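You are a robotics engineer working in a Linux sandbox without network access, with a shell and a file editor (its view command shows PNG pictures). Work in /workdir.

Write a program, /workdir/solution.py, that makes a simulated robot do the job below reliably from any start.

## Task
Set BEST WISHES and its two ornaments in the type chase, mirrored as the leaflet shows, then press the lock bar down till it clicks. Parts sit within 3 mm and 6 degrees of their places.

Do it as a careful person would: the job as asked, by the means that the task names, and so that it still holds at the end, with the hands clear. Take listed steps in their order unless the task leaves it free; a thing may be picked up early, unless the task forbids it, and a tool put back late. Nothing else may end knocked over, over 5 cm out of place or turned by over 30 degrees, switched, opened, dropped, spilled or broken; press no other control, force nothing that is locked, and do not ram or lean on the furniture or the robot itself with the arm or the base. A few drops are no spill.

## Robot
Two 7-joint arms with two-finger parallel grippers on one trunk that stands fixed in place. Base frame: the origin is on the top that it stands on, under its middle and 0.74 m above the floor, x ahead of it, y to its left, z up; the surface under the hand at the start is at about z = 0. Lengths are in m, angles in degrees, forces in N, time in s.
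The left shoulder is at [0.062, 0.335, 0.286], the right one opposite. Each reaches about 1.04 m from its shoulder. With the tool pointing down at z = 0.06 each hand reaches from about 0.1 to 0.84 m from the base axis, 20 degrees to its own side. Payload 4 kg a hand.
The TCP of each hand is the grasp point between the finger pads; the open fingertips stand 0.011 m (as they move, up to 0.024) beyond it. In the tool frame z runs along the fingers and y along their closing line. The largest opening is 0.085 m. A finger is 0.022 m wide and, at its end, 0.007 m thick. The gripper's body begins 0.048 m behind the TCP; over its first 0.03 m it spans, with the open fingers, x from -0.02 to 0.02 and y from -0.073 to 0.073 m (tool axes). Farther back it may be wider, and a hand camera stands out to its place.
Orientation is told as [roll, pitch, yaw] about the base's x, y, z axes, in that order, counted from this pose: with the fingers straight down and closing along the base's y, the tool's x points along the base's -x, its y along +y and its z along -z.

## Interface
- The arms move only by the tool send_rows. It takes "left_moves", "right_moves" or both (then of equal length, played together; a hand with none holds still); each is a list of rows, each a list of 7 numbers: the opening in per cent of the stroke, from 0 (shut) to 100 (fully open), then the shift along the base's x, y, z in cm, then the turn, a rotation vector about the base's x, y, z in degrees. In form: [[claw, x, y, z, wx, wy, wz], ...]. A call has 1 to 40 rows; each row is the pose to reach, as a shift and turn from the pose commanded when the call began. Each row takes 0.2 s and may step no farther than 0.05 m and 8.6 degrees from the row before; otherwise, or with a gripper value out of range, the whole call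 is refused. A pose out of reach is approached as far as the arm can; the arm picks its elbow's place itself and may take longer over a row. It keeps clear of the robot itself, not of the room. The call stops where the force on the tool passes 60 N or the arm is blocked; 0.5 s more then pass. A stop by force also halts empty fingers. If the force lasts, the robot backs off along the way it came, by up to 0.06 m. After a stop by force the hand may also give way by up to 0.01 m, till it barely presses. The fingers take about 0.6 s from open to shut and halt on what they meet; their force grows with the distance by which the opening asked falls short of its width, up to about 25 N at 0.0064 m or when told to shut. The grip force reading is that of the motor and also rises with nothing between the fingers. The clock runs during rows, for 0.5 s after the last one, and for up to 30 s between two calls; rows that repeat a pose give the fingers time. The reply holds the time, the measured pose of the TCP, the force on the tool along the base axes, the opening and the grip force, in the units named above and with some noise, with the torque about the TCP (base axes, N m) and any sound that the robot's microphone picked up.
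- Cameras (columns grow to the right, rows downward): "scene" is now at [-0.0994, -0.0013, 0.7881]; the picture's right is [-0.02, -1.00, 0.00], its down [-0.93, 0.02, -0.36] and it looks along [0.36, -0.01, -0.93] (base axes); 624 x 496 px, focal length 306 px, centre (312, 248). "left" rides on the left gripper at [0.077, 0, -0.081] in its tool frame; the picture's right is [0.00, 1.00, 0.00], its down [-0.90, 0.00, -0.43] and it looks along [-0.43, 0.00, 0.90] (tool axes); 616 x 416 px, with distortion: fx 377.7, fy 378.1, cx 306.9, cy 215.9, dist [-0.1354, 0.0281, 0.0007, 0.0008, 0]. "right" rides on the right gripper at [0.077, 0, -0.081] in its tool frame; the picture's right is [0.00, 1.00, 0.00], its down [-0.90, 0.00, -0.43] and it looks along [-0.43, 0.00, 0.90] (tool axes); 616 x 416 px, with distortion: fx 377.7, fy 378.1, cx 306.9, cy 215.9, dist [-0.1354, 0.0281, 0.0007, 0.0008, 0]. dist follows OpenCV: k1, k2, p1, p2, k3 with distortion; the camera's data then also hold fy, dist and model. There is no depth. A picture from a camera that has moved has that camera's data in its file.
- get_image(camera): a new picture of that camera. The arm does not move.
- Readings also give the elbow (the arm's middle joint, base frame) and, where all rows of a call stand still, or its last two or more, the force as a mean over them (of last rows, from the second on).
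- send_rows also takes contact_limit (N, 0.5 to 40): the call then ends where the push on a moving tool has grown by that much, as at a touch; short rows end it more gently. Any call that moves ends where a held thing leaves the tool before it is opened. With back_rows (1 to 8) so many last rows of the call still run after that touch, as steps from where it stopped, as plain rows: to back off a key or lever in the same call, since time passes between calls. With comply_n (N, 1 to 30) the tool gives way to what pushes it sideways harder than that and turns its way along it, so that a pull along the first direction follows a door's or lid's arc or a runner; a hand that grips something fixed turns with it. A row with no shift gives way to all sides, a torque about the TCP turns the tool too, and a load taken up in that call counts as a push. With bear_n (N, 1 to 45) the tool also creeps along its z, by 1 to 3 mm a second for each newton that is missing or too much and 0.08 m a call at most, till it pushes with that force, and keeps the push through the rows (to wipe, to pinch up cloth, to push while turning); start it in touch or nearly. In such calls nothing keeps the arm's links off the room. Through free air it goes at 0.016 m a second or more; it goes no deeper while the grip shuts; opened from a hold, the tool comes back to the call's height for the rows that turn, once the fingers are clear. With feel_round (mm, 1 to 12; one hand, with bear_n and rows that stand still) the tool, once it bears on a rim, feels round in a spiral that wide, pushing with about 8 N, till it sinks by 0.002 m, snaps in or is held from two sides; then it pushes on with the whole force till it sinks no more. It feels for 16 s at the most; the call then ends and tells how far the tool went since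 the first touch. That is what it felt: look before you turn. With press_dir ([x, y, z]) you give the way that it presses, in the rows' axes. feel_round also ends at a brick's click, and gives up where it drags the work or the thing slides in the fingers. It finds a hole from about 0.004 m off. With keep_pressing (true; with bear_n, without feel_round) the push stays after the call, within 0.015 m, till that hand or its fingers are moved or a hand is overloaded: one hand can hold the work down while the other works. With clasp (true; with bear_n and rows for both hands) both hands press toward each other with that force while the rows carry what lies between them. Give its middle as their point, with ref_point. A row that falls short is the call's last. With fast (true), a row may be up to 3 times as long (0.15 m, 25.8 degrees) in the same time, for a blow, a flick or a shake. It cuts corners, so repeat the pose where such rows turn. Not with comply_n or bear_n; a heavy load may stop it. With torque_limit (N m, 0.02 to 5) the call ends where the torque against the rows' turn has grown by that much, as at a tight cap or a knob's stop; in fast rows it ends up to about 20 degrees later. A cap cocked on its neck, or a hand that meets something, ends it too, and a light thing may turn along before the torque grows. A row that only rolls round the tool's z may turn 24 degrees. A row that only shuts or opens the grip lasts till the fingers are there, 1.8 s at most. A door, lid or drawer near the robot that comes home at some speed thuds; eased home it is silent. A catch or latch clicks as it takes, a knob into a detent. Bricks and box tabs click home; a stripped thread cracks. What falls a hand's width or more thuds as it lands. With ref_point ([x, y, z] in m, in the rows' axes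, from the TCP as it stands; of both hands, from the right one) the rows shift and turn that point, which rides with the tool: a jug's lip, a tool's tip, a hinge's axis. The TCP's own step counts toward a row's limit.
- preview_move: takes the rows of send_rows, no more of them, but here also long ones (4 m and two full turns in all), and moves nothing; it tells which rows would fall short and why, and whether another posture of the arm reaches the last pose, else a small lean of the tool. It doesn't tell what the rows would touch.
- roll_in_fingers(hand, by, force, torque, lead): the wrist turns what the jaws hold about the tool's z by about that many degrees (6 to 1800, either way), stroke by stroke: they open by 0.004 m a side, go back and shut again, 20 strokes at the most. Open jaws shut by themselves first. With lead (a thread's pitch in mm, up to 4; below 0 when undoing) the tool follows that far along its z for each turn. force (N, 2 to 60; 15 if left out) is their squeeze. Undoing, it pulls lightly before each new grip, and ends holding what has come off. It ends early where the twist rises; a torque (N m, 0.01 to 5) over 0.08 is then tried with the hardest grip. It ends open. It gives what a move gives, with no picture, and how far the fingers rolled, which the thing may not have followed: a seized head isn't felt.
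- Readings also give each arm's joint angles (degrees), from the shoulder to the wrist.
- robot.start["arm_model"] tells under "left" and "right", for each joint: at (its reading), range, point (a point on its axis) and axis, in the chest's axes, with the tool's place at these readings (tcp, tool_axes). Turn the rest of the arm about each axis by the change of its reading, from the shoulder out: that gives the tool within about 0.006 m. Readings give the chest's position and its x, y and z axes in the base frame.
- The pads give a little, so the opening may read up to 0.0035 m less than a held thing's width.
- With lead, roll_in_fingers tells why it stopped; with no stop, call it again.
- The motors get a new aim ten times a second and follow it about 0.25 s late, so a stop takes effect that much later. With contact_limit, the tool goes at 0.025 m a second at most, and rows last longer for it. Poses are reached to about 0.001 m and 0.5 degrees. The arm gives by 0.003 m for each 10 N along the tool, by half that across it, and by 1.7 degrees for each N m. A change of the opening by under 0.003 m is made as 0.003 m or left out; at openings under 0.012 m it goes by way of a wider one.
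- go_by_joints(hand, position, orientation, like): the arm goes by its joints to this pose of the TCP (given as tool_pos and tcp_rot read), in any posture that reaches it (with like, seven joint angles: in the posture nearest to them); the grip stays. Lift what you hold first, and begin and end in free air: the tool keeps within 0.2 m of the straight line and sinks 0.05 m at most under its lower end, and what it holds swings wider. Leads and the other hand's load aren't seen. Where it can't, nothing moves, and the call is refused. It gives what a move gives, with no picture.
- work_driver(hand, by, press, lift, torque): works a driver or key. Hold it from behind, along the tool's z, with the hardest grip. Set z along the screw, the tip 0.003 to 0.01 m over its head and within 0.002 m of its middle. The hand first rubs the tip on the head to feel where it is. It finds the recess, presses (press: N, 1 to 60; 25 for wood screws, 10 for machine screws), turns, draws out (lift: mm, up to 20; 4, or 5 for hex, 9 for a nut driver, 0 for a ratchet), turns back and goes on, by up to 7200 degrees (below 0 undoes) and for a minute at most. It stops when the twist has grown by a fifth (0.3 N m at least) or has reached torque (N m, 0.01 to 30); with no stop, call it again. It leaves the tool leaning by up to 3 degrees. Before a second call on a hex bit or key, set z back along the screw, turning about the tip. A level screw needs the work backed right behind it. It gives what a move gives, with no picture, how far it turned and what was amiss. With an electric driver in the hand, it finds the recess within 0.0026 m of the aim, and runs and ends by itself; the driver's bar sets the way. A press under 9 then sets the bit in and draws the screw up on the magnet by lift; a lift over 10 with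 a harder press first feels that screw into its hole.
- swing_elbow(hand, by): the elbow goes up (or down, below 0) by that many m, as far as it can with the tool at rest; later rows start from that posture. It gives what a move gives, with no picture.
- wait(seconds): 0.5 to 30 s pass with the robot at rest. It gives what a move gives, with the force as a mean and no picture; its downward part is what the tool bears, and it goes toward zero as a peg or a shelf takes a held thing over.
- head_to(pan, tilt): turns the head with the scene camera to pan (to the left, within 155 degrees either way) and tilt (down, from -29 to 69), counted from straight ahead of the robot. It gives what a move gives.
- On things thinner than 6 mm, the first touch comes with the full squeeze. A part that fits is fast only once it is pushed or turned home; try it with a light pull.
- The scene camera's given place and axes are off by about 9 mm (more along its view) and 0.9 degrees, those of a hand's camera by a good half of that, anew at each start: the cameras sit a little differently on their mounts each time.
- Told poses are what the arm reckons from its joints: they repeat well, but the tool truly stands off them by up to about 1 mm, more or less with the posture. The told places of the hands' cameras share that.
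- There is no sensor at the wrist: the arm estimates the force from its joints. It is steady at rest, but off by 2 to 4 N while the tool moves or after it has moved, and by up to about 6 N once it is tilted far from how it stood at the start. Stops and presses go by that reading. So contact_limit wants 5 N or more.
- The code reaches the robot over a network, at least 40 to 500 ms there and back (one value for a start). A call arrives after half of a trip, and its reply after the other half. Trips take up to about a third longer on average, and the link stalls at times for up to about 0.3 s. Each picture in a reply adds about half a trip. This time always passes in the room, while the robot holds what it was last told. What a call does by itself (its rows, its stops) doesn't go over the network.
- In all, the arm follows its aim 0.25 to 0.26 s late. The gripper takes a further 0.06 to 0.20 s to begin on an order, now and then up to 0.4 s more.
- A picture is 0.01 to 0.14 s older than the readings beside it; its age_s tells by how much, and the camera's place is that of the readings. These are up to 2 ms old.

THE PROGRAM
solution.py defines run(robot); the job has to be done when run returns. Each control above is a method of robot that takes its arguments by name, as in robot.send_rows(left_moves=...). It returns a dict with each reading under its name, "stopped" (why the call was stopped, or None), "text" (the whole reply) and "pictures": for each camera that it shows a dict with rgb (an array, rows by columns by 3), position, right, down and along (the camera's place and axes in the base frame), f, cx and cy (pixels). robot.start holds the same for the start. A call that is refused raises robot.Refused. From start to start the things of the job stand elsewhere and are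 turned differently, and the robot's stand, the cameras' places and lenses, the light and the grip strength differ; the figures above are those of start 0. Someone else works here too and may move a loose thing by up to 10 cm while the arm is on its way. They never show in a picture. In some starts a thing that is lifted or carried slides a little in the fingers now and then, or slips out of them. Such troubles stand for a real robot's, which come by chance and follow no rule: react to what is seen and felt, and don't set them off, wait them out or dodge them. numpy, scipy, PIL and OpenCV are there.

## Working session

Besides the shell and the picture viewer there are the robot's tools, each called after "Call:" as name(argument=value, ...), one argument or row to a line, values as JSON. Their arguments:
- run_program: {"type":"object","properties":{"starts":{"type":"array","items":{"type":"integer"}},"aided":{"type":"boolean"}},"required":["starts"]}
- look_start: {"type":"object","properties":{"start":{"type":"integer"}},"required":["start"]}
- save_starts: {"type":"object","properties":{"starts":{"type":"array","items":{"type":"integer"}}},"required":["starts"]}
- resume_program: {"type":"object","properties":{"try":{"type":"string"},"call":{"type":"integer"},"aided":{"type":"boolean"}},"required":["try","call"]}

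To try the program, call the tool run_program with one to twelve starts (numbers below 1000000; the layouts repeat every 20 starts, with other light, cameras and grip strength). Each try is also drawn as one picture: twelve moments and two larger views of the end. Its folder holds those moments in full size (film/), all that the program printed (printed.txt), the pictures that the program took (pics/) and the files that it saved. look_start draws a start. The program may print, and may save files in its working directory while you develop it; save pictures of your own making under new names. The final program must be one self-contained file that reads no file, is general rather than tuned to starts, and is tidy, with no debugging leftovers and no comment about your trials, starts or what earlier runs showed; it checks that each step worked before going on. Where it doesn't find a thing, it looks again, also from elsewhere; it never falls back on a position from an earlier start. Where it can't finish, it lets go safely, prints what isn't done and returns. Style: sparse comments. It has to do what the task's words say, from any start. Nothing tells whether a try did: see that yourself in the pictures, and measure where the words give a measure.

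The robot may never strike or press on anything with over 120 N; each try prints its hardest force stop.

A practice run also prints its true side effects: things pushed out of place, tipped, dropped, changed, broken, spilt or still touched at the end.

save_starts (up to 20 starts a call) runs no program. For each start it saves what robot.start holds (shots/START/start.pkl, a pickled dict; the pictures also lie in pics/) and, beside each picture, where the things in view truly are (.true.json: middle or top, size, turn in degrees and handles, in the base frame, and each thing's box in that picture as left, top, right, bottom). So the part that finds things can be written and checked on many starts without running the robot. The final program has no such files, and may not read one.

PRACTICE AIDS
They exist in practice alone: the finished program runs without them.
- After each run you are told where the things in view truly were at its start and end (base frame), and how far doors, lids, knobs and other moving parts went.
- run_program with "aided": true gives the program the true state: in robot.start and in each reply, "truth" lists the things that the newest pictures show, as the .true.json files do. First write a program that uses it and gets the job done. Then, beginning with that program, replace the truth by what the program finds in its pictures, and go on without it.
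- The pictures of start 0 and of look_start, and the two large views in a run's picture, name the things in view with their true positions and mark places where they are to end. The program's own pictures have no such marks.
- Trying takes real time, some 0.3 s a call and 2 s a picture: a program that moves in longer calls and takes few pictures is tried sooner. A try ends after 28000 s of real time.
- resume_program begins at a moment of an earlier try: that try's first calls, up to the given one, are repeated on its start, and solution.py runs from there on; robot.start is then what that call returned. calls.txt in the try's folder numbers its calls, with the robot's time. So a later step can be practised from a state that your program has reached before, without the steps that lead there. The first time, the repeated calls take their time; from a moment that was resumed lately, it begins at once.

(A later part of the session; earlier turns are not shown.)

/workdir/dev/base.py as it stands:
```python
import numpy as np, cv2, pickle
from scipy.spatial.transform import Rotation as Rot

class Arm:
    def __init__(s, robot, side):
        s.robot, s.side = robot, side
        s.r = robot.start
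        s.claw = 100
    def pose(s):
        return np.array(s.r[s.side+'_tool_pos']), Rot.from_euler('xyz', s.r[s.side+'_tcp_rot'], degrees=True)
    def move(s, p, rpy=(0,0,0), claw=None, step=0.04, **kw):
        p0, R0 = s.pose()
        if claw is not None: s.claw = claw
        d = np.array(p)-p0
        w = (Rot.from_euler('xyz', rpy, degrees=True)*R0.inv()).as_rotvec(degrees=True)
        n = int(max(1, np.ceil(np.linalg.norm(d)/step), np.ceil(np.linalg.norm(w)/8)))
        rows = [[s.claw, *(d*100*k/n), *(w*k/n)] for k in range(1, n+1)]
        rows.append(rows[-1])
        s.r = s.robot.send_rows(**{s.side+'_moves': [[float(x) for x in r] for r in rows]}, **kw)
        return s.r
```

View /workdir/runs/003_start0/film.png

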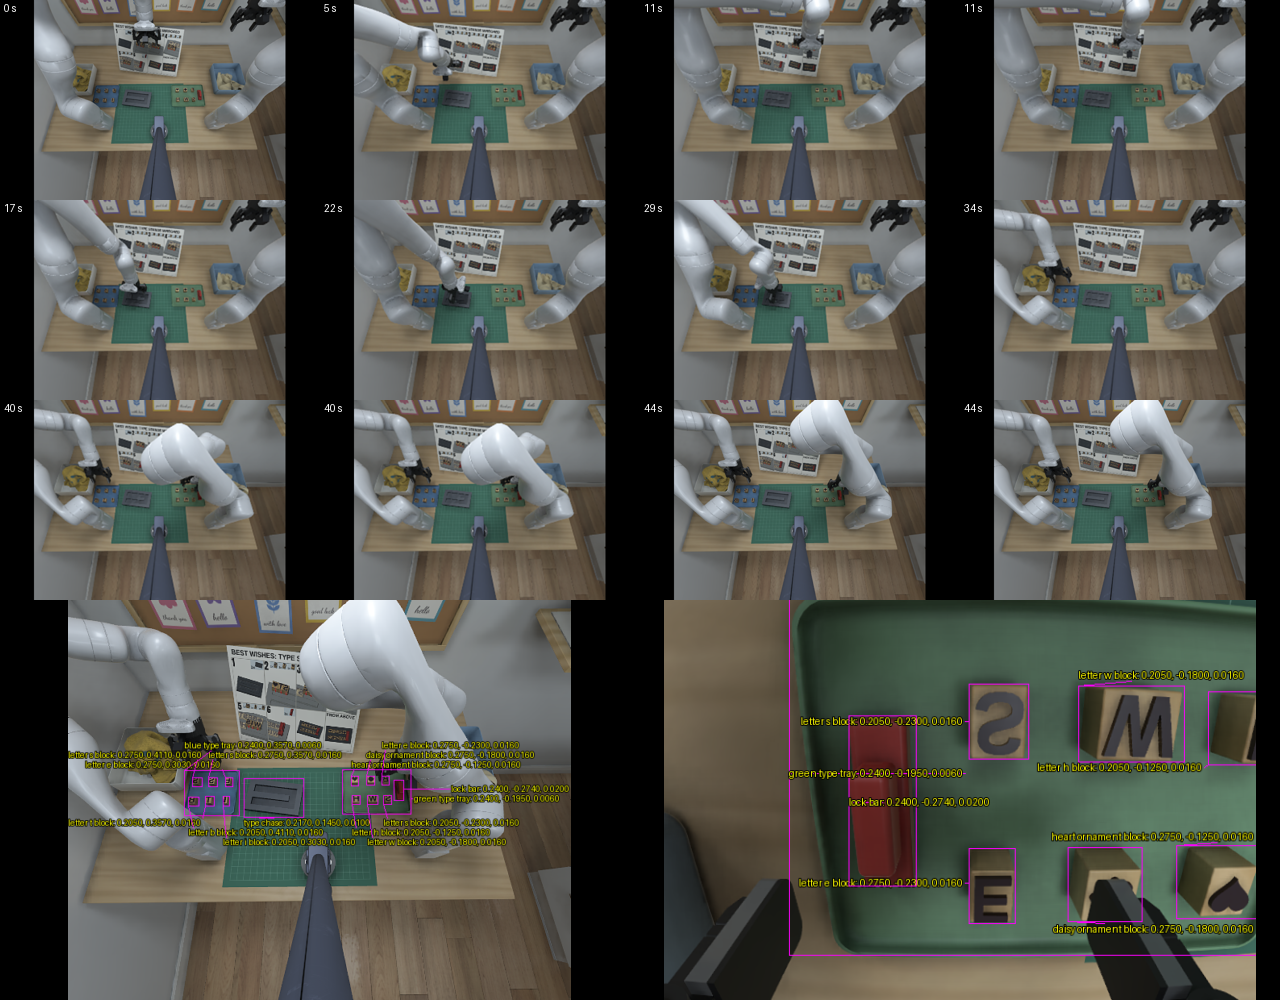

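```bash
cd /workdir; python3 -c "
import cv2,numpy as np,pickle
S=pickle.load(open('runs/003_start0/shots.pkl','rb'))
ims=[]
for n,r in S:
    p=list(r['pictures'].values())[0]
    ims.append(cv2.rotate(p['rgb'][:,:,::-1].copy(),cv2.ROTATE_180))
cv2.imwrite('pics/leaf.png',np.vstack([np.hstack(ims[0:6:2]),np.hstack(ims[1:6:2])]))
cv2.imwrite('pics/chase.png',np.vstack([np.hstack(ims[6:9]),np.hstack(ims[9:12])]))
cv2.imwrite('pics/trays.png',np.vstack([np.hstack(ims[12:14]),np.hstack(ims[14:16])]))
"

```

```text
(no output)
```

View /workdir/pics/leaf.png

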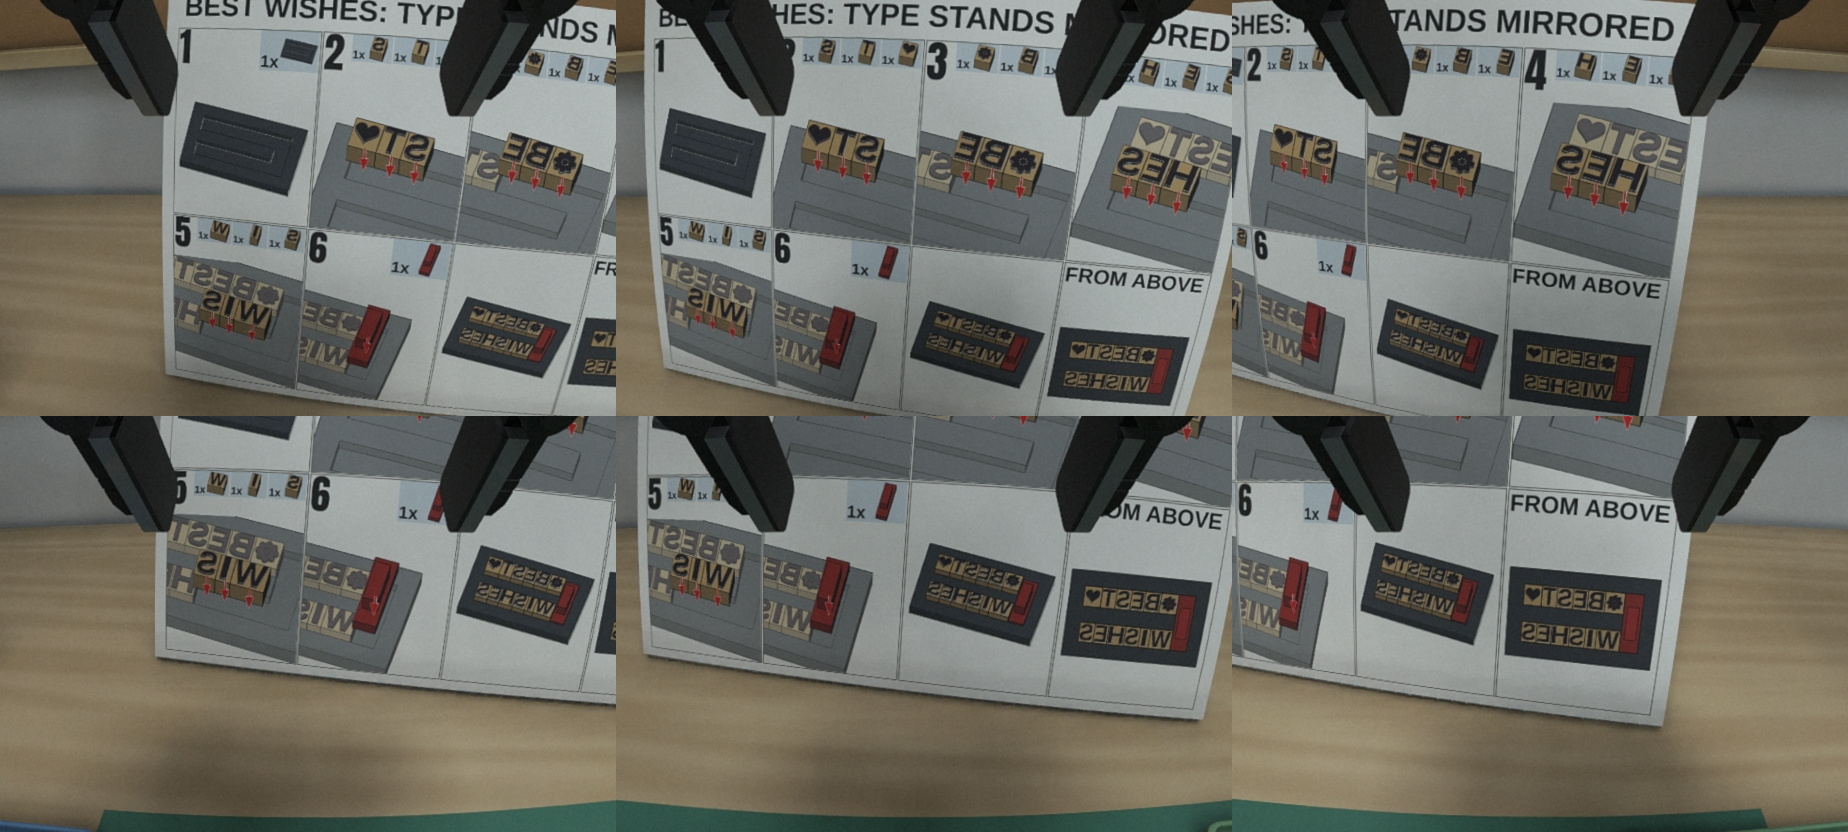

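View /workdir/pics/chase.png

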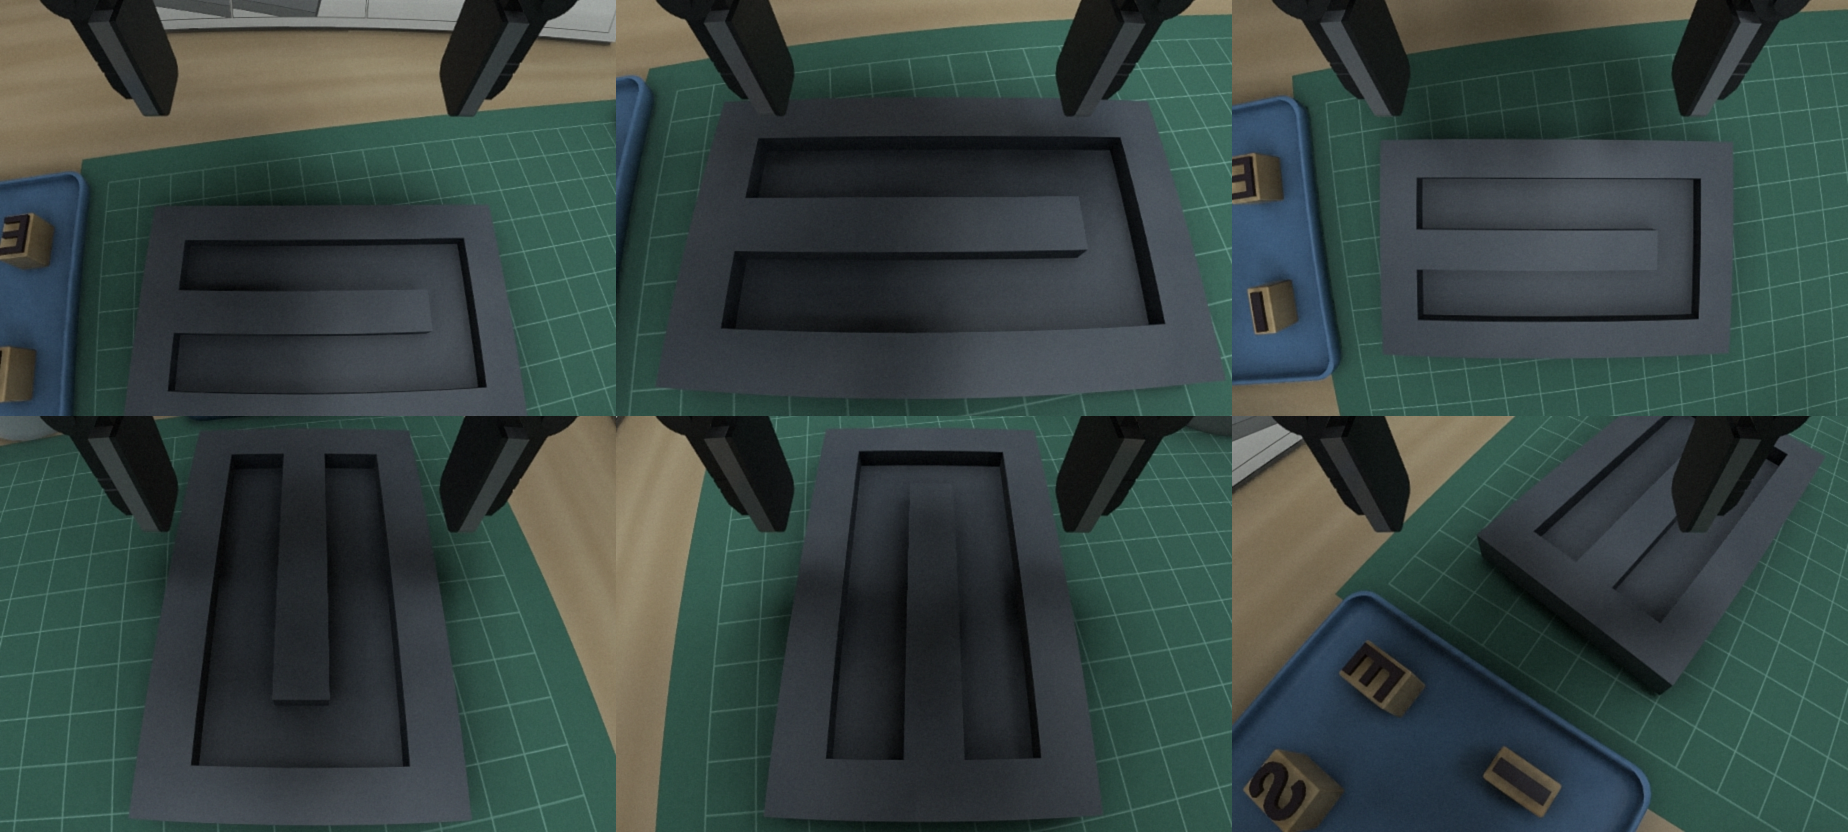

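View /workdir/pics/trays.png

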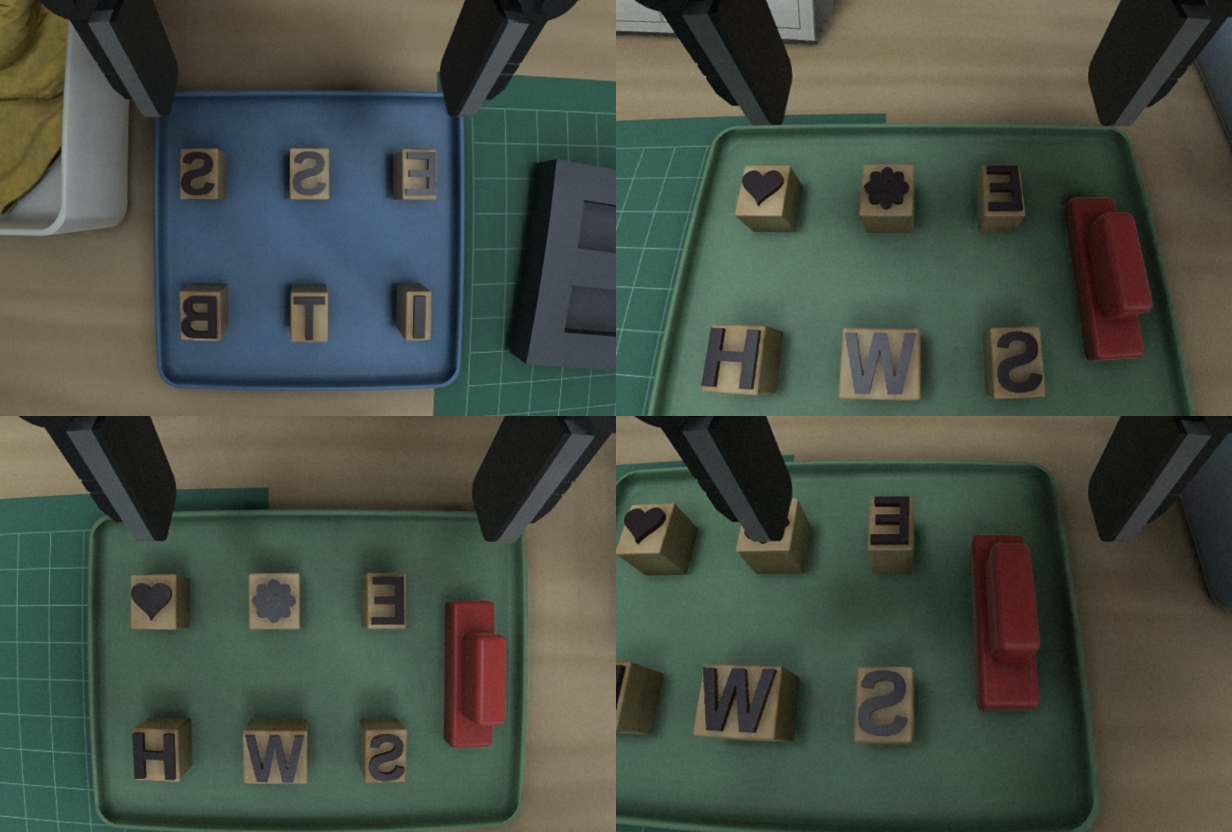

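```bash
cd /workdir; python3 -c "
import cv2,numpy as np,pickle
np.set_printoptions(precision=4,suppress=True)
S=pickle.load(open('runs/003_start0/shots.pkl','rb'))
for n,r in S:
    p=list(r['pictures'].values())[0]
    R=np.array([p['right'],p['down'],p['along']]).T
    # tool pose from told camera pose
    Rc=np.array([[0,1,0],[-0.9026,0,-0.4304],[-0.4304,0,0.9026]]).T
    Rt=R@Rc.T
    from scipy.spatial.transform import Rotation as Rot
    print(n,p['position']-Rt@np.array([0.077,0,-0.081]),Rot.from_matrix(Rt@np.diag([-1,1,-1])).as_euler('xyz',degrees=True), p['age_s'])
print(S[0][1].keys(), S[0][1]['text'])
"

```

```text
leaf [0.4205 0.1695 0.2696] [ -0.1454 -24.8416  -0.1793] 0.031
leaf [0.3604 0.1701 0.1706] [  0.0893 -25.0856  -0.0619] 0.027
leaf [0.4209 0.0602 0.2702] [  0.0912 -25.057   -0.0605] 0.027
leaf [0.3602 0.0607 0.1703] [  0.0897 -25.0615  -0.045 ] 0.031
leaf [ 0.4209 -0.0498  0.2702] [  0.1109 -25.0445  -0.0676] 0.043
leaf [ 0.3604 -0.0495  0.1699] [ -0.3258 -24.9224   0.1541] 0.024
chase [0.2708 0.1449 0.1206] [ 0.1194 -0.1237 -8.2665] 0.029
chase [0.2504 0.1456 0.0602] [ 0.0736  0.374  -8.2537] 0.044
chase [0.2813 0.1452 0.1002] [-0.186  24.9726 -7.9307] 0.033
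chase [0.2205 0.145  0.0701] [ 0.1948 -0.2058 82.189 ] 0.028
chase [0.2208 0.1444 0.071 ] [ -0.1734   0.0277 -97.9876] 0.044
ltray [0.2429 0.2344 0.0838] [ -0.1457   0.4995 -56.7835] 0.049
ltray [0.301  0.3574 0.1007] [-0.0121 24.9038 -0.0968] 0.029
rtray [ 0.2702 -0.1991  0.1008] [-0.03    0.1589 -0.0253] 0.033
rtray [ 0.3004 -0.1979  0.1002] [ 0.0705 24.7777 -0.1305] 0.032
rtray [ 0.2514 -0.2457  0.0757] [-0.1793  4.9642  0.1383] 0.036
dict_keys(['stopped', 'text', 'taken', 'truth', 'pictures']) taken
```

```bash
cd /workdir; cat > dev/geo.py <<'EOF'
import numpy as np, cv2, pickle
from scipy.spatial.transform import Rotation as Rot
from scipy.optimize import least_squares
from scipy.ndimage import map_coordinates, gaussian_filter
np.set_printoptions(precision=4,suppress=True,linewidth=180)
def cam(p, m=np.zeros(6)):
    R=np.array([p['right'],p['down'],p['along']]).T
    u,_,vt=np.linalg.svd(R); R=u@vt
    return R@Rot.from_rotvec(m[3:]).as_matrix(), np.array(p['position'])+R@m[:3]
def proj(p,X,m=np.zeros(6)):
    R,t=cam(p,m)
    Y=(np.asarray(X)-t)@R
    x,y=Y[...,0]/Y[...,2],Y[...,1]/Y[...,2]
    if 'dist' in p:
        k1,k2,p1,p2,k3=p['dist']; r2=x*x+y*y; g=1+k1*r2+k2*r2*r2
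        x,y=x*g+2*p1*x*y+p2*(r2+2*x*x), y*g+p1*(r2+2*y*y)+2*p2*x*y
    return np.stack([p['f']*x+p['cx'],p.get('fy',p['f'])*y+p['cy']],-1)
def back(p,uv,z,m=np.zeros(6)):
    R,t=cam(p,m)
    K=np.array([[p['f'],0,p['cx']],[0,p.get('fy',p['f']),p['cy']],[0,0,1]])
    n=cv2.undistortPointsIter(np.array(uv,float).reshape(-1,1,2),K,np.array(p.get('dist',np.zeros(5))),None,None,(3,30,1e-9)).reshape(-1,2)
    d=np.c_[n,np.ones(len(n))]@R.T
    return t+d*((z-t[2])/d[:,2])[:,None]
def ortho(p,c,yaw,half,z,res,m=np.zeros(6)):
    # image: right = direction yaw, up = yaw+90
    a=np.arange(-half[0],half[0],res)+res/2; b=-(np.arange(-half[1],half[1],res)+res/2)
    A,B=np.meshgrid(a,b); cs,sn=np.cos(yaw),np.sin(yaw)
    X=np.stack([c[0]+A*cs-B*sn,c[1]+A*sn+B*cs,np.full_like(A,z)],-1)
    uv=proj(p,X,m).astype(np.float32)
    return cv2.remap(p['rgb'],uv[...,0],uv[...,1],cv2.INTER_CUBIC)
EOF
cat > dev/m1.py <<'EOF'
import sys; sys.path.insert(0,'dev')
from geo import *
S=pickle.load(open('runs/003_start0/shots.pkl','rb'))
P=[list(r['pictures'].values())[0] for n,r in S]
# corners in the 180-degree turned pictures
def un(pts,ox,oy): return np.array([[615-(x-ox),415-(y-oy)] for x,y in pts],float)
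names=['oFL','oFR','oNR','oNL','iFL','iFR','iNR','iNL','rFL','rFR','rNR','rNL']
obs={7:un([(724,101),(1148,101),(1228,377),(657,385),(758,138),(1121,138),(1165,323),(721,328),(746,197),(1079,196),(1087,249),(735,251)],616,0),
8:un([(1381,141),(1732,142),(1730,352),(1382,354),(1417,178),(1700,179),(1699,318),(1418,318),(1417,229),(1658,230),(1658,270),(1418,270)],1232,0),
9:un([(409,431),(471,819),(130,817),(199,431),(377,455),(410,767),(191,766),(231,455),(325,454),(329,700),(273,700),(283,454)],0,416),
10:un([(764,814),(826,431),(1034,431),(1102,815),(826,758),(858,451),(1003,452),(1041,758),(904,759),(909,484),(954,484),(964,759)],616,416)}
def model(g):
    L,W,l,w,rl,rw=g
    return np.array([(-L,W),(L,W),(L,-W),(-L,-W),(-l,w),(l,w),(l,-w),(-l,-w),(-l,rw),(rl,rw),(rl,-rw),(-l,-rw)])
def res(x):
    m=x[:6];c=x[6:8];yaw=x[8];g=x[9:15]
    M=model(g);cs,sn=np.cos(yaw),np.sin(yaw)
    X=np.c_[c+M@np.array([[cs,sn],[-sn,cs]]),np.full(12,x[15])]
    return np.concatenate([(proj(P[k],X,m)-o).ravel() for k,o in obs.items()])
x0=np.r_[np.zeros(6),0.217,0.145,np.radians(-98),0.09,0.055,0.072,0.036,0.05,0.011,0.02]
r=least_squares(res,x0,loss='soft_l1');print(r.x*1000,np.degrees(r.x[8]),np.std(r.fun));print(r.fun.reshape(4,-1).round(1))
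np.save('dev/x1.npy',r.x)
m=r.x[:6]
ims=[ortho(P[k],r.x[6:8],r.x[8],(0.1,0.06),r.x[15],0.00025,m) for k in (7,8,9,10)]
im=np.vstack([np.hstack(ims[:2]),np.hstack(ims[2:])])
cv2.imwrite('pics/o.png',np.clip(im[:,:,::-1]*2.2,0,255).astype(np.uint8))
EOF
python3 dev/m1.py
```

```text
[    0.6915    -3.7642     0.8023     0.2771    -2.4636     0.5269   217.5987   144.066  -1711.1765    89.6935    54.564     71.425     35.8372    49.2148    10.0524    19.1866] -98.04319076457487 0.953123031622799
[[-2.2 -0.8 -0.3 -0.6  0.8 -1.4 -0.3 -0.8 -0.5  0.2  1.5  0.8  0.3  0.  -0.   0.3  0.5 -0.3  0.5  0.2 -1.4 -0.1  0.2  0.5]
 [-1.4  0.5 -1.5 -0.6  0.  -0.2 -2.2 -0.1  0.1  0.6 -0.5  0.5  0.6 -0.7  0.2 -1.8  0.3 -0.2 -0.1  0.3  0.3  0.3  1.   0.7]
 [ 0.7 -0.6 -0.7 -3.1  0.9 -3.5 -1.  -0.6  0.8  0.7  0.1  1.5 -0.5  1.3 -0.5  0.7  0.9  0.4 -1.2  0.2  1.   0.4 -0.4  0.4]
 [-0.4 -0.3 -0.5  2.1  1.   0.7  0.2  2.5  0.1 -0.5 -0.6 -0.7  1.1 -0.6  0.   0.3  0.5 -0.7 -0.4  0.4  1.6  0.1 -0.4 -0.5]]
```

View /workdir/pics/o.png

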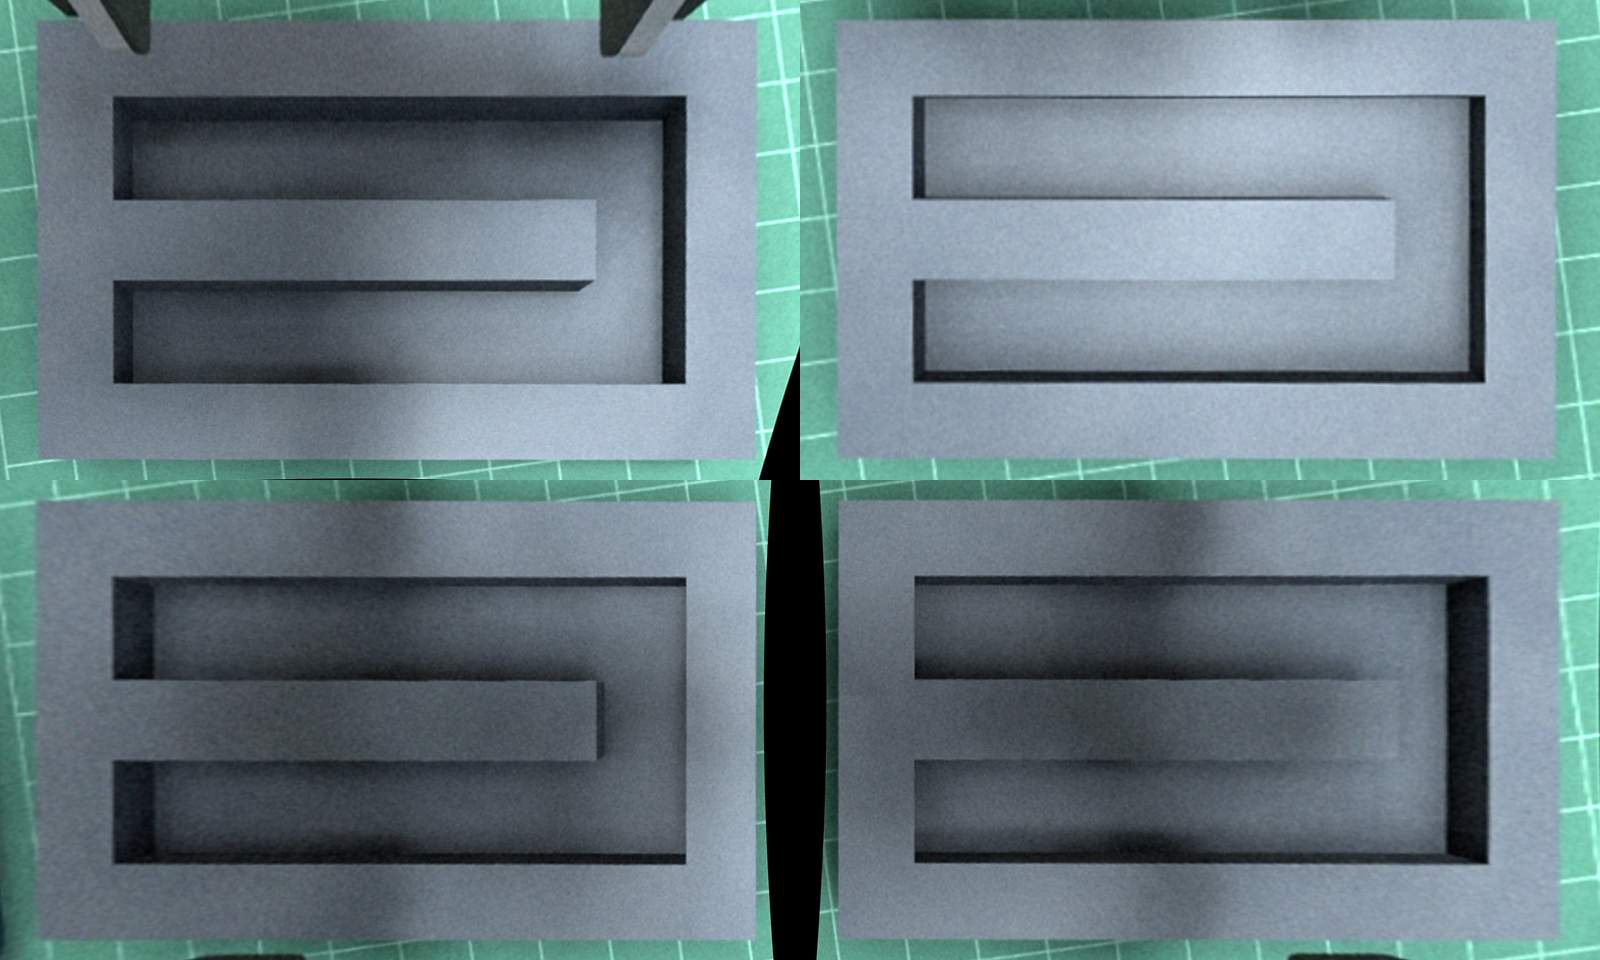

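```bash
cd /workdir; cat dev/base.py > solution.py; cat >> solution.py <<'EOF'

def ori(yaw, tilt):
    # camera on the left, wrist leaning to the right
    return (Rot.from_euler('z', yaw, degrees=True)*Rot.from_euler('y', tilt, degrees=True)).as_euler('xyz', degrees=True)

def run(robot):
    L, R = Arm(robot,'left'), Arm(robot,'right')
    shots = []
    def shot(cam, name):
        r = robot.get_image(camera=cam)
        shots.append((name, r))
    def show(a, name):
        r = a.r
        print(name, r['stopped'], r[a.side+'_tool_pos'], r[a.side+'_tcp_rot'], r[a.side+'_joint angles'], r[a.side+'_elbow'])
        print('   ', [l for l in r['text'].split('\n') if not l.startswith(('left_','right_','chest','head','time'))])
    L.move([0.33,0.25,0.33]); show(L,'l1')
    L.move([0.30,0.50,0.36]); show(L,'lpark')
    for pan,tilt in ((60,45),(-60,45),(0,35),(120,40),(0,66)):
        r = robot.head_to(pan=pan,tilt=tilt); shot('scene','room')
    R.move([0.30,-0.1,0.25],ori(-45,0)); show(R,'r1')
    R.move([0.24,0.145,0.12],ori(-90,12)); show(R,'r2'); shot('right','chase')
    R.move([0.24,0.35,0.12],ori(-90,12)); show(R,'r3'); shot('right','tray'); shot('scene','s')
    for x,y in ((0.205,0.303),(0.205,0.357),(0.205,0.411),(0.275,0.411)):
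        R.move([x,y,0.058],ori(-90,12),claw=50); show(R,'r4'); shot('right','blk')
    shot('scene','s')
    R.move([0.27,0.2,0.15],ori(-90,12));
    R.move([0.33,-0.25,0.30],ori(-90,0)); show(R,'r5')
    R.move([0.30,-0.55,0.36],ori(-90,0)); show(R,'rpark')
    L.move([0.33,0.1,0.25],ori(-45,0)); show(L,'l2')
    L.move([0.24,0.145,0.12],ori(-90,12)); show(L,'l3'); shot('left','chase')
    L.move([0.236,0.211,0.058],ori(-98,15),claw=50); show(L,'l3'); shot('left','chase')
    L.move([0.17,0.185,0.058],ori(-72,15),claw=50); show(L,'l3'); shot('left','chase')
    L.move([0.24,-0.2,0.12],ori(-90,12)); show(L,'l4'); shot('left','tray'); shot('scene','s')
    for x,y,t in ((0.205,-0.23,12),(0.205,-0.28,12),(0.205,-0.33,0),(0.24,-0.374,-10),(0.24,-0.274,0)):
        L.move([x,y,0.068],ori(-90,t),claw=50); show(L,'l5'); shot('left','blk')
    shot('scene','s')
    pickle.dump(shots, open('shots.pkl','wb'))
EOF
```

```text
(no output)
```

Call:
run_program(
  starts=[0],
  aided=true,
)

```text
start 0: the program ran to its end; ended at 49 s after 51 calls; force stops 0; side effects: none; picture: runs/004_start0/film.png
truly, at the start (base frame, m): type chase middle [0.217, 0.145, 0.01], turned -98.0 degrees; heart ornament block middle [0.275, -0.125, 0.016], turned -90.0 degrees; letter t block middle [0.205, 0.357, 0.016], turned -90.0 degrees; letter s block middle [0.205, -0.23, 0.016], turned -90.0 degrees; letter e block middle [0.275, 0.303, 0.016], turned -90.0 degrees; letter b block middle [0.205, 0.411, 0.016], turned -90.0 degrees; daisy ornament block middle [0.275, -0.18, 0.016], turned -90.0 degrees; letter s block middle [0.275, 0.357, 0.016], turned -90.0 degrees; letter e block middle [0.275, -0.23, 0.016], turned -90.0 degrees; letter h block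 middle [0.205, -0.125, 0.016], turned -90.0 degrees; letter s block middle [0.275, 0.411, 0.016], turned -90.0 degrees; letter i block middle [0.205, 0.303, 0.016], turned -90.0 degrees; letter w block middle [0.205, -0.18, 0.016], turned -90.0 degrees; lock bar middle [0.24, -0.274, 0.02], turned -90.0 degrees; type leaflet middle [0.515, 0.066, 0.133], turned -98.0 degrees; linen tub middle [0.35, -0.47, 0.035], turned -90.0 degrees
truly, at the end (base frame, m): type chase middle [0.217, 0.145, 0.01], turned -98.0 degrees; heart ornament block middle [0.275, -0.125, 0.016], turned -90.0 degrees; letter t block middle [0.205, 0.357, 0.016], turned -90.0 degrees; letter s block middle [0.205, -0.23, 0.016], turned -90.0 degrees; letter e block middle [0.275, 0.303, 0.016], turned -90.0 degrees; letter b block middle [0.205, 0.411, 0.016], turned -90.0 degrees; daisy ornament block middle [0.275, -0.18, 0.016], turned -90.0 degrees; letter s block middle [0.275, 0.357, 0.016], turned -90.0 degrees; letter e block middle [0.275, -0.23, 0.016], turned -90.0 degrees; letter h block middle [0.205, -0.125, 0.016], turned -90.0 degrees; letter s block middle [0.275, 0.411, 0.016], turned -90.0 degrees; letter i block middle [0.205, 0.303, 0.016], turned -90.0 degrees; letter w block middle [0.205, -0.18, 0.016], turned -90.0 degrees; lock bar middle [0.24, -0.274, 0.02], turned -90.0 degrees; blue type tray middle [0.24, 0.357, 0.006], turned -90.0 degrees; type leaflet middle [0.515, 0.066, 0.133], turned -98.0 degrees
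 degrees)', "left joints allow a turn about the tool's z of: [30.0, -330.0]"]
l3 None [0.241, 0.1663, 0.1041] [0.7, 11.4, -87.1] [175.5, -49.5, 96.5, 133.9, 55.9, 69.3, 150.6] [0.3762, 0.3419, 0.5641]
    ['left hand out of reach, approached as far as the arm can: row 1 (row 1: joint 1 at its end (1 is at the shoulder); short by 0.023 m and 4.0 degrees)', "left joints allow a turn about the tool's z of: [30.0, -330.0]"]
l4 None [0.2411, 0.1653, 0.1041] [0.6, 11.3, -87.1] [175.5, -53.5, 93.0, 133.8, 57.3, 73.5, 147.5] [0.3939, 0.3441, 0.542]
    ['left hand out of reach, approached as far as the arm can: row 1 (row 1: joint 1 at its end (1 is at the shoulder); short by 0.035 m and 0.0 degrees)', "left joints allow a turn about the tool's z of: [30.0, -330.0]"]
l5 None [0.2417, 0.1638, 0.1047] [0.6, 11.4, -87.1] [175.8, -54.9, 91.8, 133.4, 57.6, 75.3, 146.4] [0.401, 0.3429, 0.533]
    ['left hand out of reach, approached as far as the arm can: row 1 (row 1: joint 1 at its end (1 is at the shoulder); short by 0.038 m and 1.0 degrees)', "left joints allow a turn about the tool's z of: [30.0, -330.0]"]
l5 None [0.2428, 0.1618, 0.1047] [0.6, 11.1, -86.8] [175.7, -55.0, 91.8, 133.1, 57.8, 75.2, 146.4] [0.4011, 0.3441, 0.5319]
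    ['left hand out of reach, approached as far as the arm can: row 1 (row 1: joint 1 at its end (1 is at the shoulder); short by 0.036 m and 1.0 degrees)', "left joints allow a turn about the tool's z of: [30.0, -330.0]"]
l5 None [0.2428, 0.1606, 0.1048] [0.6, 10.6, -86.7] [175.3, -54.0, 92.4, 133.3, 57.6, 73.8, 147.1] [0.3959, 0.3459, 0.5382]
    ['left hand out of reach, approached as far as the arm can: row 1 (row 1: joint 1 at its end (1 is at the shoulder); short by 0.037 m and 1.0 degrees)', "left joints allow a turn about the tool's z of: [30.0, -330.0]"]
l5 None [0.2438, 0.1595, 0.1047] [0.6, 10.6, -86.8] [175.4, -52.0, 94.3, 133.1, 57.0, 71.7, 148.9] [0.3879, 0.3439, 0.5501]
    ['left hand out of reach, approached as far as the arm can: row 1 (row 1: joint 1 at its end (1 is at the shoulder); short by 0.037 m and 1.0 degrees)', "left joints allow a turn about the tool's z of: [30.0, -330.0]"]
l5 None [0.244, 0.1587, 0.1045] [0.6, 10.6, -86.8] [175.5, -52.1, 94.4, 133.0, 57.0, 71.7, 148.9] [0.388, 0.343, 0.5489]
    ['left hand out of reach, approached as far as the arm can: row 1 (row 1: joint 1 at its end (1 is at the shoulder); short by 0.038 m and 1.0 degrees)', "left joints allow a turn about the tool's z of: [30.0, -330.0]"]
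```

```bash
cd /workdir; cut -c1-330 runs/004_start0/printed.txt | head -44; cat > dev/mont.py <<'EOF'
import sys,pickle,cv2,numpy as np
def mont(ims,cols,out,scale=1):
    h=max(i.shape[0] for i in ims); w=max(i.shape[1] for i in ims)
    ims=[cv2.copyMakeBorder(i,0,h-i.shape[0],0,w-i.shape[1],0) for i in ims]
    while len(ims)%cols: ims.append(np.zeros_like(ims[0]))
    im=np.vstack([np.hstack(ims[i:i+cols]) for i in range(0,len(ims),cols)])
    if scale!=1: im=cv2.resize(im,None,fx=scale,fy=scale,interpolation=cv2.INTER_AREA if scale<1 else cv2.INTER_CUBIC)
    cv2.imwrite(out,im[:,:,::-1])
if __name__=='__main__':
    S=pickle.load(open(sys.argv[1],'rb'))
    idx=eval(sys.argv[2])
    mont([list(S[i][1]['pictures'].values())[0]['rgb'] for i in idx],int(sys.argv[3]),'pics/o.png',float(sys.argv[4]) if len(sys.argv)>4 else 1)
EOF
python3 dev/mont.py runs/004_start0/shots.pkl "[0,1,2,3,7,12]" 3
```

```text
l1 None [0.3295, 0.2503, 0.3297] [-0.1, -0.1, 0.0] [-3.0, -3.3, -17.8, 105.3, -1.1, 77.7, 165.4] [0.0339, 0.3341, 0.706]
    ["left joints allow a turn about the tool's z of: [10.0, -340.0]"]
lpark None [0.3007, 0.5, 0.3603] [-0.1, 0.0, 0.0] [68.1, -31.3, 65.2, 100.5, 28.1, 93.3, 175.4] [-0.0119, 0.5321, 0.648]
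    ["left joints allow a turn about the tool's z of: [30.0, -360.0]"]
r1 None [0.3143, -0.1321, 0.2599] [0.1, -0.1, -40.0] [85.0, 69.5, 132.7, 111.7, -50.9, 117.4, -175.3] [0.1111, 0.063, 0.4289]
    ['right hand out of reach, approached as far as the arm can: row 9 (row 9: joint 6, 7 at its end (1 is at the shoulder); short by 0.037 m and 5.0 degrees)', "right joints allow a turn about the tool's z of: [0.0, -360.0]"]
r2 None [0.3143, -0.1323, 0.259] [0.1, 0.0, -40.0] [84.9, 69.5, 132.6, 111.8, -51.0, 117.3, -175.3] [0.1111, 0.063, 0.4289]
    ['right hand out of reach, approached as far as the arm can: row 1 (row 1: joint 6, 7 at its end (1 is at the shoulder); short by 0.039 m and 6.0 degrees)', "right joints allow a turn about the tool's z of: [0.0, -360.0]"]
r3 None [0.3134, -0.1322, 0.2591] [0.2, 0.0, -40.0] [85.1, 69.5, 132.7, 112.0, -50.9, 117.3, -175.2] [0.1099, 0.0629, 0.4292]
    ['right hand out of reach, approached as far as the arm can: row 1 (row 1: joint 6, 7 at its end (1 is at the shoulder); short by 0.038 m and 4.0 degrees)', "right joints allow a turn about the tool's z of: [0.0, -360.0]"]
r4 None [0.3131, -0.1314, 0.2573] [0.3, 0.2, -40.3] [85.0, 69.7, 132.7, 112.2, -51.2, 117.4, -175.5] [0.11, 0.063, 0.4281]
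    ['right hand out of reach, approached as far as the arm can: row 1 (row 1: joint 6, 7 at its end (1 is at the shoulder); short by 0.036 m and 4.0 degrees)', "right joints allow a turn about the tool's z of: [0.0, -360.0]"]
r4 None [0.3122, -0.1299, 0.2561] [0.3, 0.2, -40.3] [85.2, 69.9, 132.7, 112.4, -51.2, 117.4, -175.6] [0.1091, 0.064, 0.4259]
    ['right hand out of reach, approached as far as the arm can: row 1 (row 1: joint 6, 7 at its end (1 is at the shoulder); short by 0.037 m and 4.0 degrees)', "right joints allow a turn about the tool's z of: [0.0, -360.0]"]
r4 None [0.3119, -0.1301, 0.2551] [0.3, 0.2, -40.3] [85.2, 70.0, 132.6, 112.5, -51.3, 117.3, -175.5] [0.1091, 0.064, 0.4259]
    ['right hand out of reach, approached as far as the arm can: row 1 (row 1: joint 6, 7 at its end (1 is at the shoulder); short by 0.038 m and 3.0 degrees)', "right joints allow a turn about the tool's z of: [0.0, -360.0]"]
r4 None [0.312, -0.129, 0.2539] [0.3, 0.2, -40.3] [85.3, 70.1, 132.6, 112.6, -51.5, 117.4, -175.7] [0.1089, 0.0649, 0.4241]
    ['right hand out of reach, approached as far as the arm can: row 1 (row 1: joint 6, 7 at its end (1 is at the shoulder); short by 0.038 m and 3.0 degrees)', "right joints allow a turn about the tool's z of: [0.0, -360.0]"]
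r5 None [0.3113, -0.1341, 0.2545] [1.1, 0.1, -41.3] [85.1, 69.7, 133.2, 113.6, -51.2, 116.9, -175.4] [0.11, 0.0641, 0.4269]
    ['right hand out of reach, approached as far as the arm can: row 1 (row 1: joint 6, 7 at its end (1 is at the shoulder); short by 0.014 m and 6.0 degrees)', "right joints allow a turn about the tool's z of: [0.0, -360.0]"]
rpark None [0.2997, -0.5495, 0.3602] [-0.4, 0.1, -90.0] [21.5, 40.0, 118.3, 96.3, -35.1, 102.7, -175.2] [0.3211, -0.2429, 0.6039]
    ["right joints allow a turn about the tool's z of: [10.0, -360.0]"]
l2 None [0.3297, 0.0999, 0.2499] [0.1, 0.2, -44.8] [160.1, -27.1, 98.5, 108.0, 28.6, 70.4, 153.8] [0.2392, 0.3809, 0.6631]
    ["left joints allow a turn about the tool's z of: [60.0, -350.0]"]
l3 None [0.25, 0.1398, 0.1339] [0.6, 10.4, -85.4] [175.4, -46.4, 94.6, 127.6, 50.4, 71.8, 155.1] [0.3599, 0.342, 0.581]
    ['left hand out of reach, approached as far as the arm can: row 6 (row 6: joint 1 at its end (1 is at the shoulder); short by 0.018 m and 5.0 degrees)', "left joints allow a turn about the tool's z of: [20.0, -330.0]"]
l3 None [0.2483, 0.1631, 0.109] [0.7, 11.4, -89.3] [175.3, -47.9, 97.4, 132.6, 54.9, 69.0, 155.3] [0.3681, 0.343, 0.573]
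    ['left hand out of reach, approached as far as the arm can: row 2 (row 2: joint 1 at its end (1 is at the shoulder); short by 0.036 m and 5.0 degrees)', "left joints allow a turn about the tool's z of: [30.0, -330.0]"]
l3 None [0.241, 0.1663, 0.1041] [0.7, 11.4, -87.1] [175.5, -49.5, 96.5, 133.9, 55.9, 69.3, 150.6] [0.3762, 0.3419, 0.5641]
    ['left hand out of reach, approached as far as the arm can: row 1 (row 1: joint 1 at its end (1 is at the shoulder); short by 0.023 m and 4.0 degrees)', "left joints allow a turn about the tool's z of: [30.0, -330.0]"]
l4 None [0.2411, 0.1653, 0.1041] [0.6, 11.3, -87.1] [175.5, -53.5, 93.0, 133.8, 57.3, 73.5, 147.5] [0.3939, 0.3441, 0.542]
    ['left hand out of reach, approached as far as the arm can: row 1 (row 1: joint 1 at its end (1 is at the shoulder); short by 0.035 m and 0.0 degrees)', "left joints allow a turn about the tool's z of: [30.0, -330.0]"]
l5 None [0.2417, 0.1638, 0.1047] [0.6, 11.4, -87.1] [175.8, -54.9, 91.8, 133.4, 57.6, 75.3, 146.4] [0.401, 0.3429, 0.533]
    ['left hand out of reach, approached as far as the arm can: row 1 (row 1: joint 1 at its end (1 is at the shoulder); short by 0.038 m and 1.0 degrees)', "left joints allow a turn about the tool's z of: [30.0, -330.0]"]
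l5 None [0.2428, 0.1618, 0.1047] [0.6, 11.1, -86.8] [175.7, -55.0, 91.8, 133.1, 57.8, 75.2, 146.4] [0.4011, 0.3441, 0.5319]
    ['left hand out of reach, approached as far as the arm can: row 1 (row 1: joint 1 at its end (1 is at the shoulder); short by 0.036 m and 1.0 degrees)', "left joints allow a turn about the tool's z of: [30.0, -330.0]"]
l5 None [0.2428, 0.1606, 0.1048] [0.6, 10.6, -86.7] [175.3, -54.0, 92.4, 133.3, 57.6, 73.8, 147.1] [0.3959, 0.3459, 0.5382]
    ['left hand out of reach, approached as far as the arm can: row 1 (row 1: joint 1 at its end (1 is at the shoulder); short by 0.037 m and 1.0 degrees)', "left joints allow a turn about the tool's z of: [30.0, -330.0]"]
l5 None [0.2438, 0.1595, 0.1047] [0.6, 10.6, -86.8] [175.4, -52.0, 94.3, 133.1, 57.0, 71.7, 148.9] [0.3879, 0.3439, 0.5501]
    ['left hand out of reach, approached as far as the arm can: row 1 (row 1: joint 1 at its end (1 is at the shoulder); short by 0.037 m and 1.0 degrees)', "left joints allow a turn about the tool's z of: [30.0, -330.0]"]
l5 None [0.244, 0.1587, 0.1045] [0.6, 10.6, -86.8] [175.5, -52.1, 94.4, 133.0, 57.0, 71.7, 148.9] [0.388, 0.343, 0.5489]
    ['left hand out of reach, approached as far as the arm can: row 1 (row 1: joint 1 at its end (1 is at the shoulder); short by 0.038 m and 1.0 degrees)', "left joints allow a turn about the tool's z of: [30.0, -330.0]"]
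```

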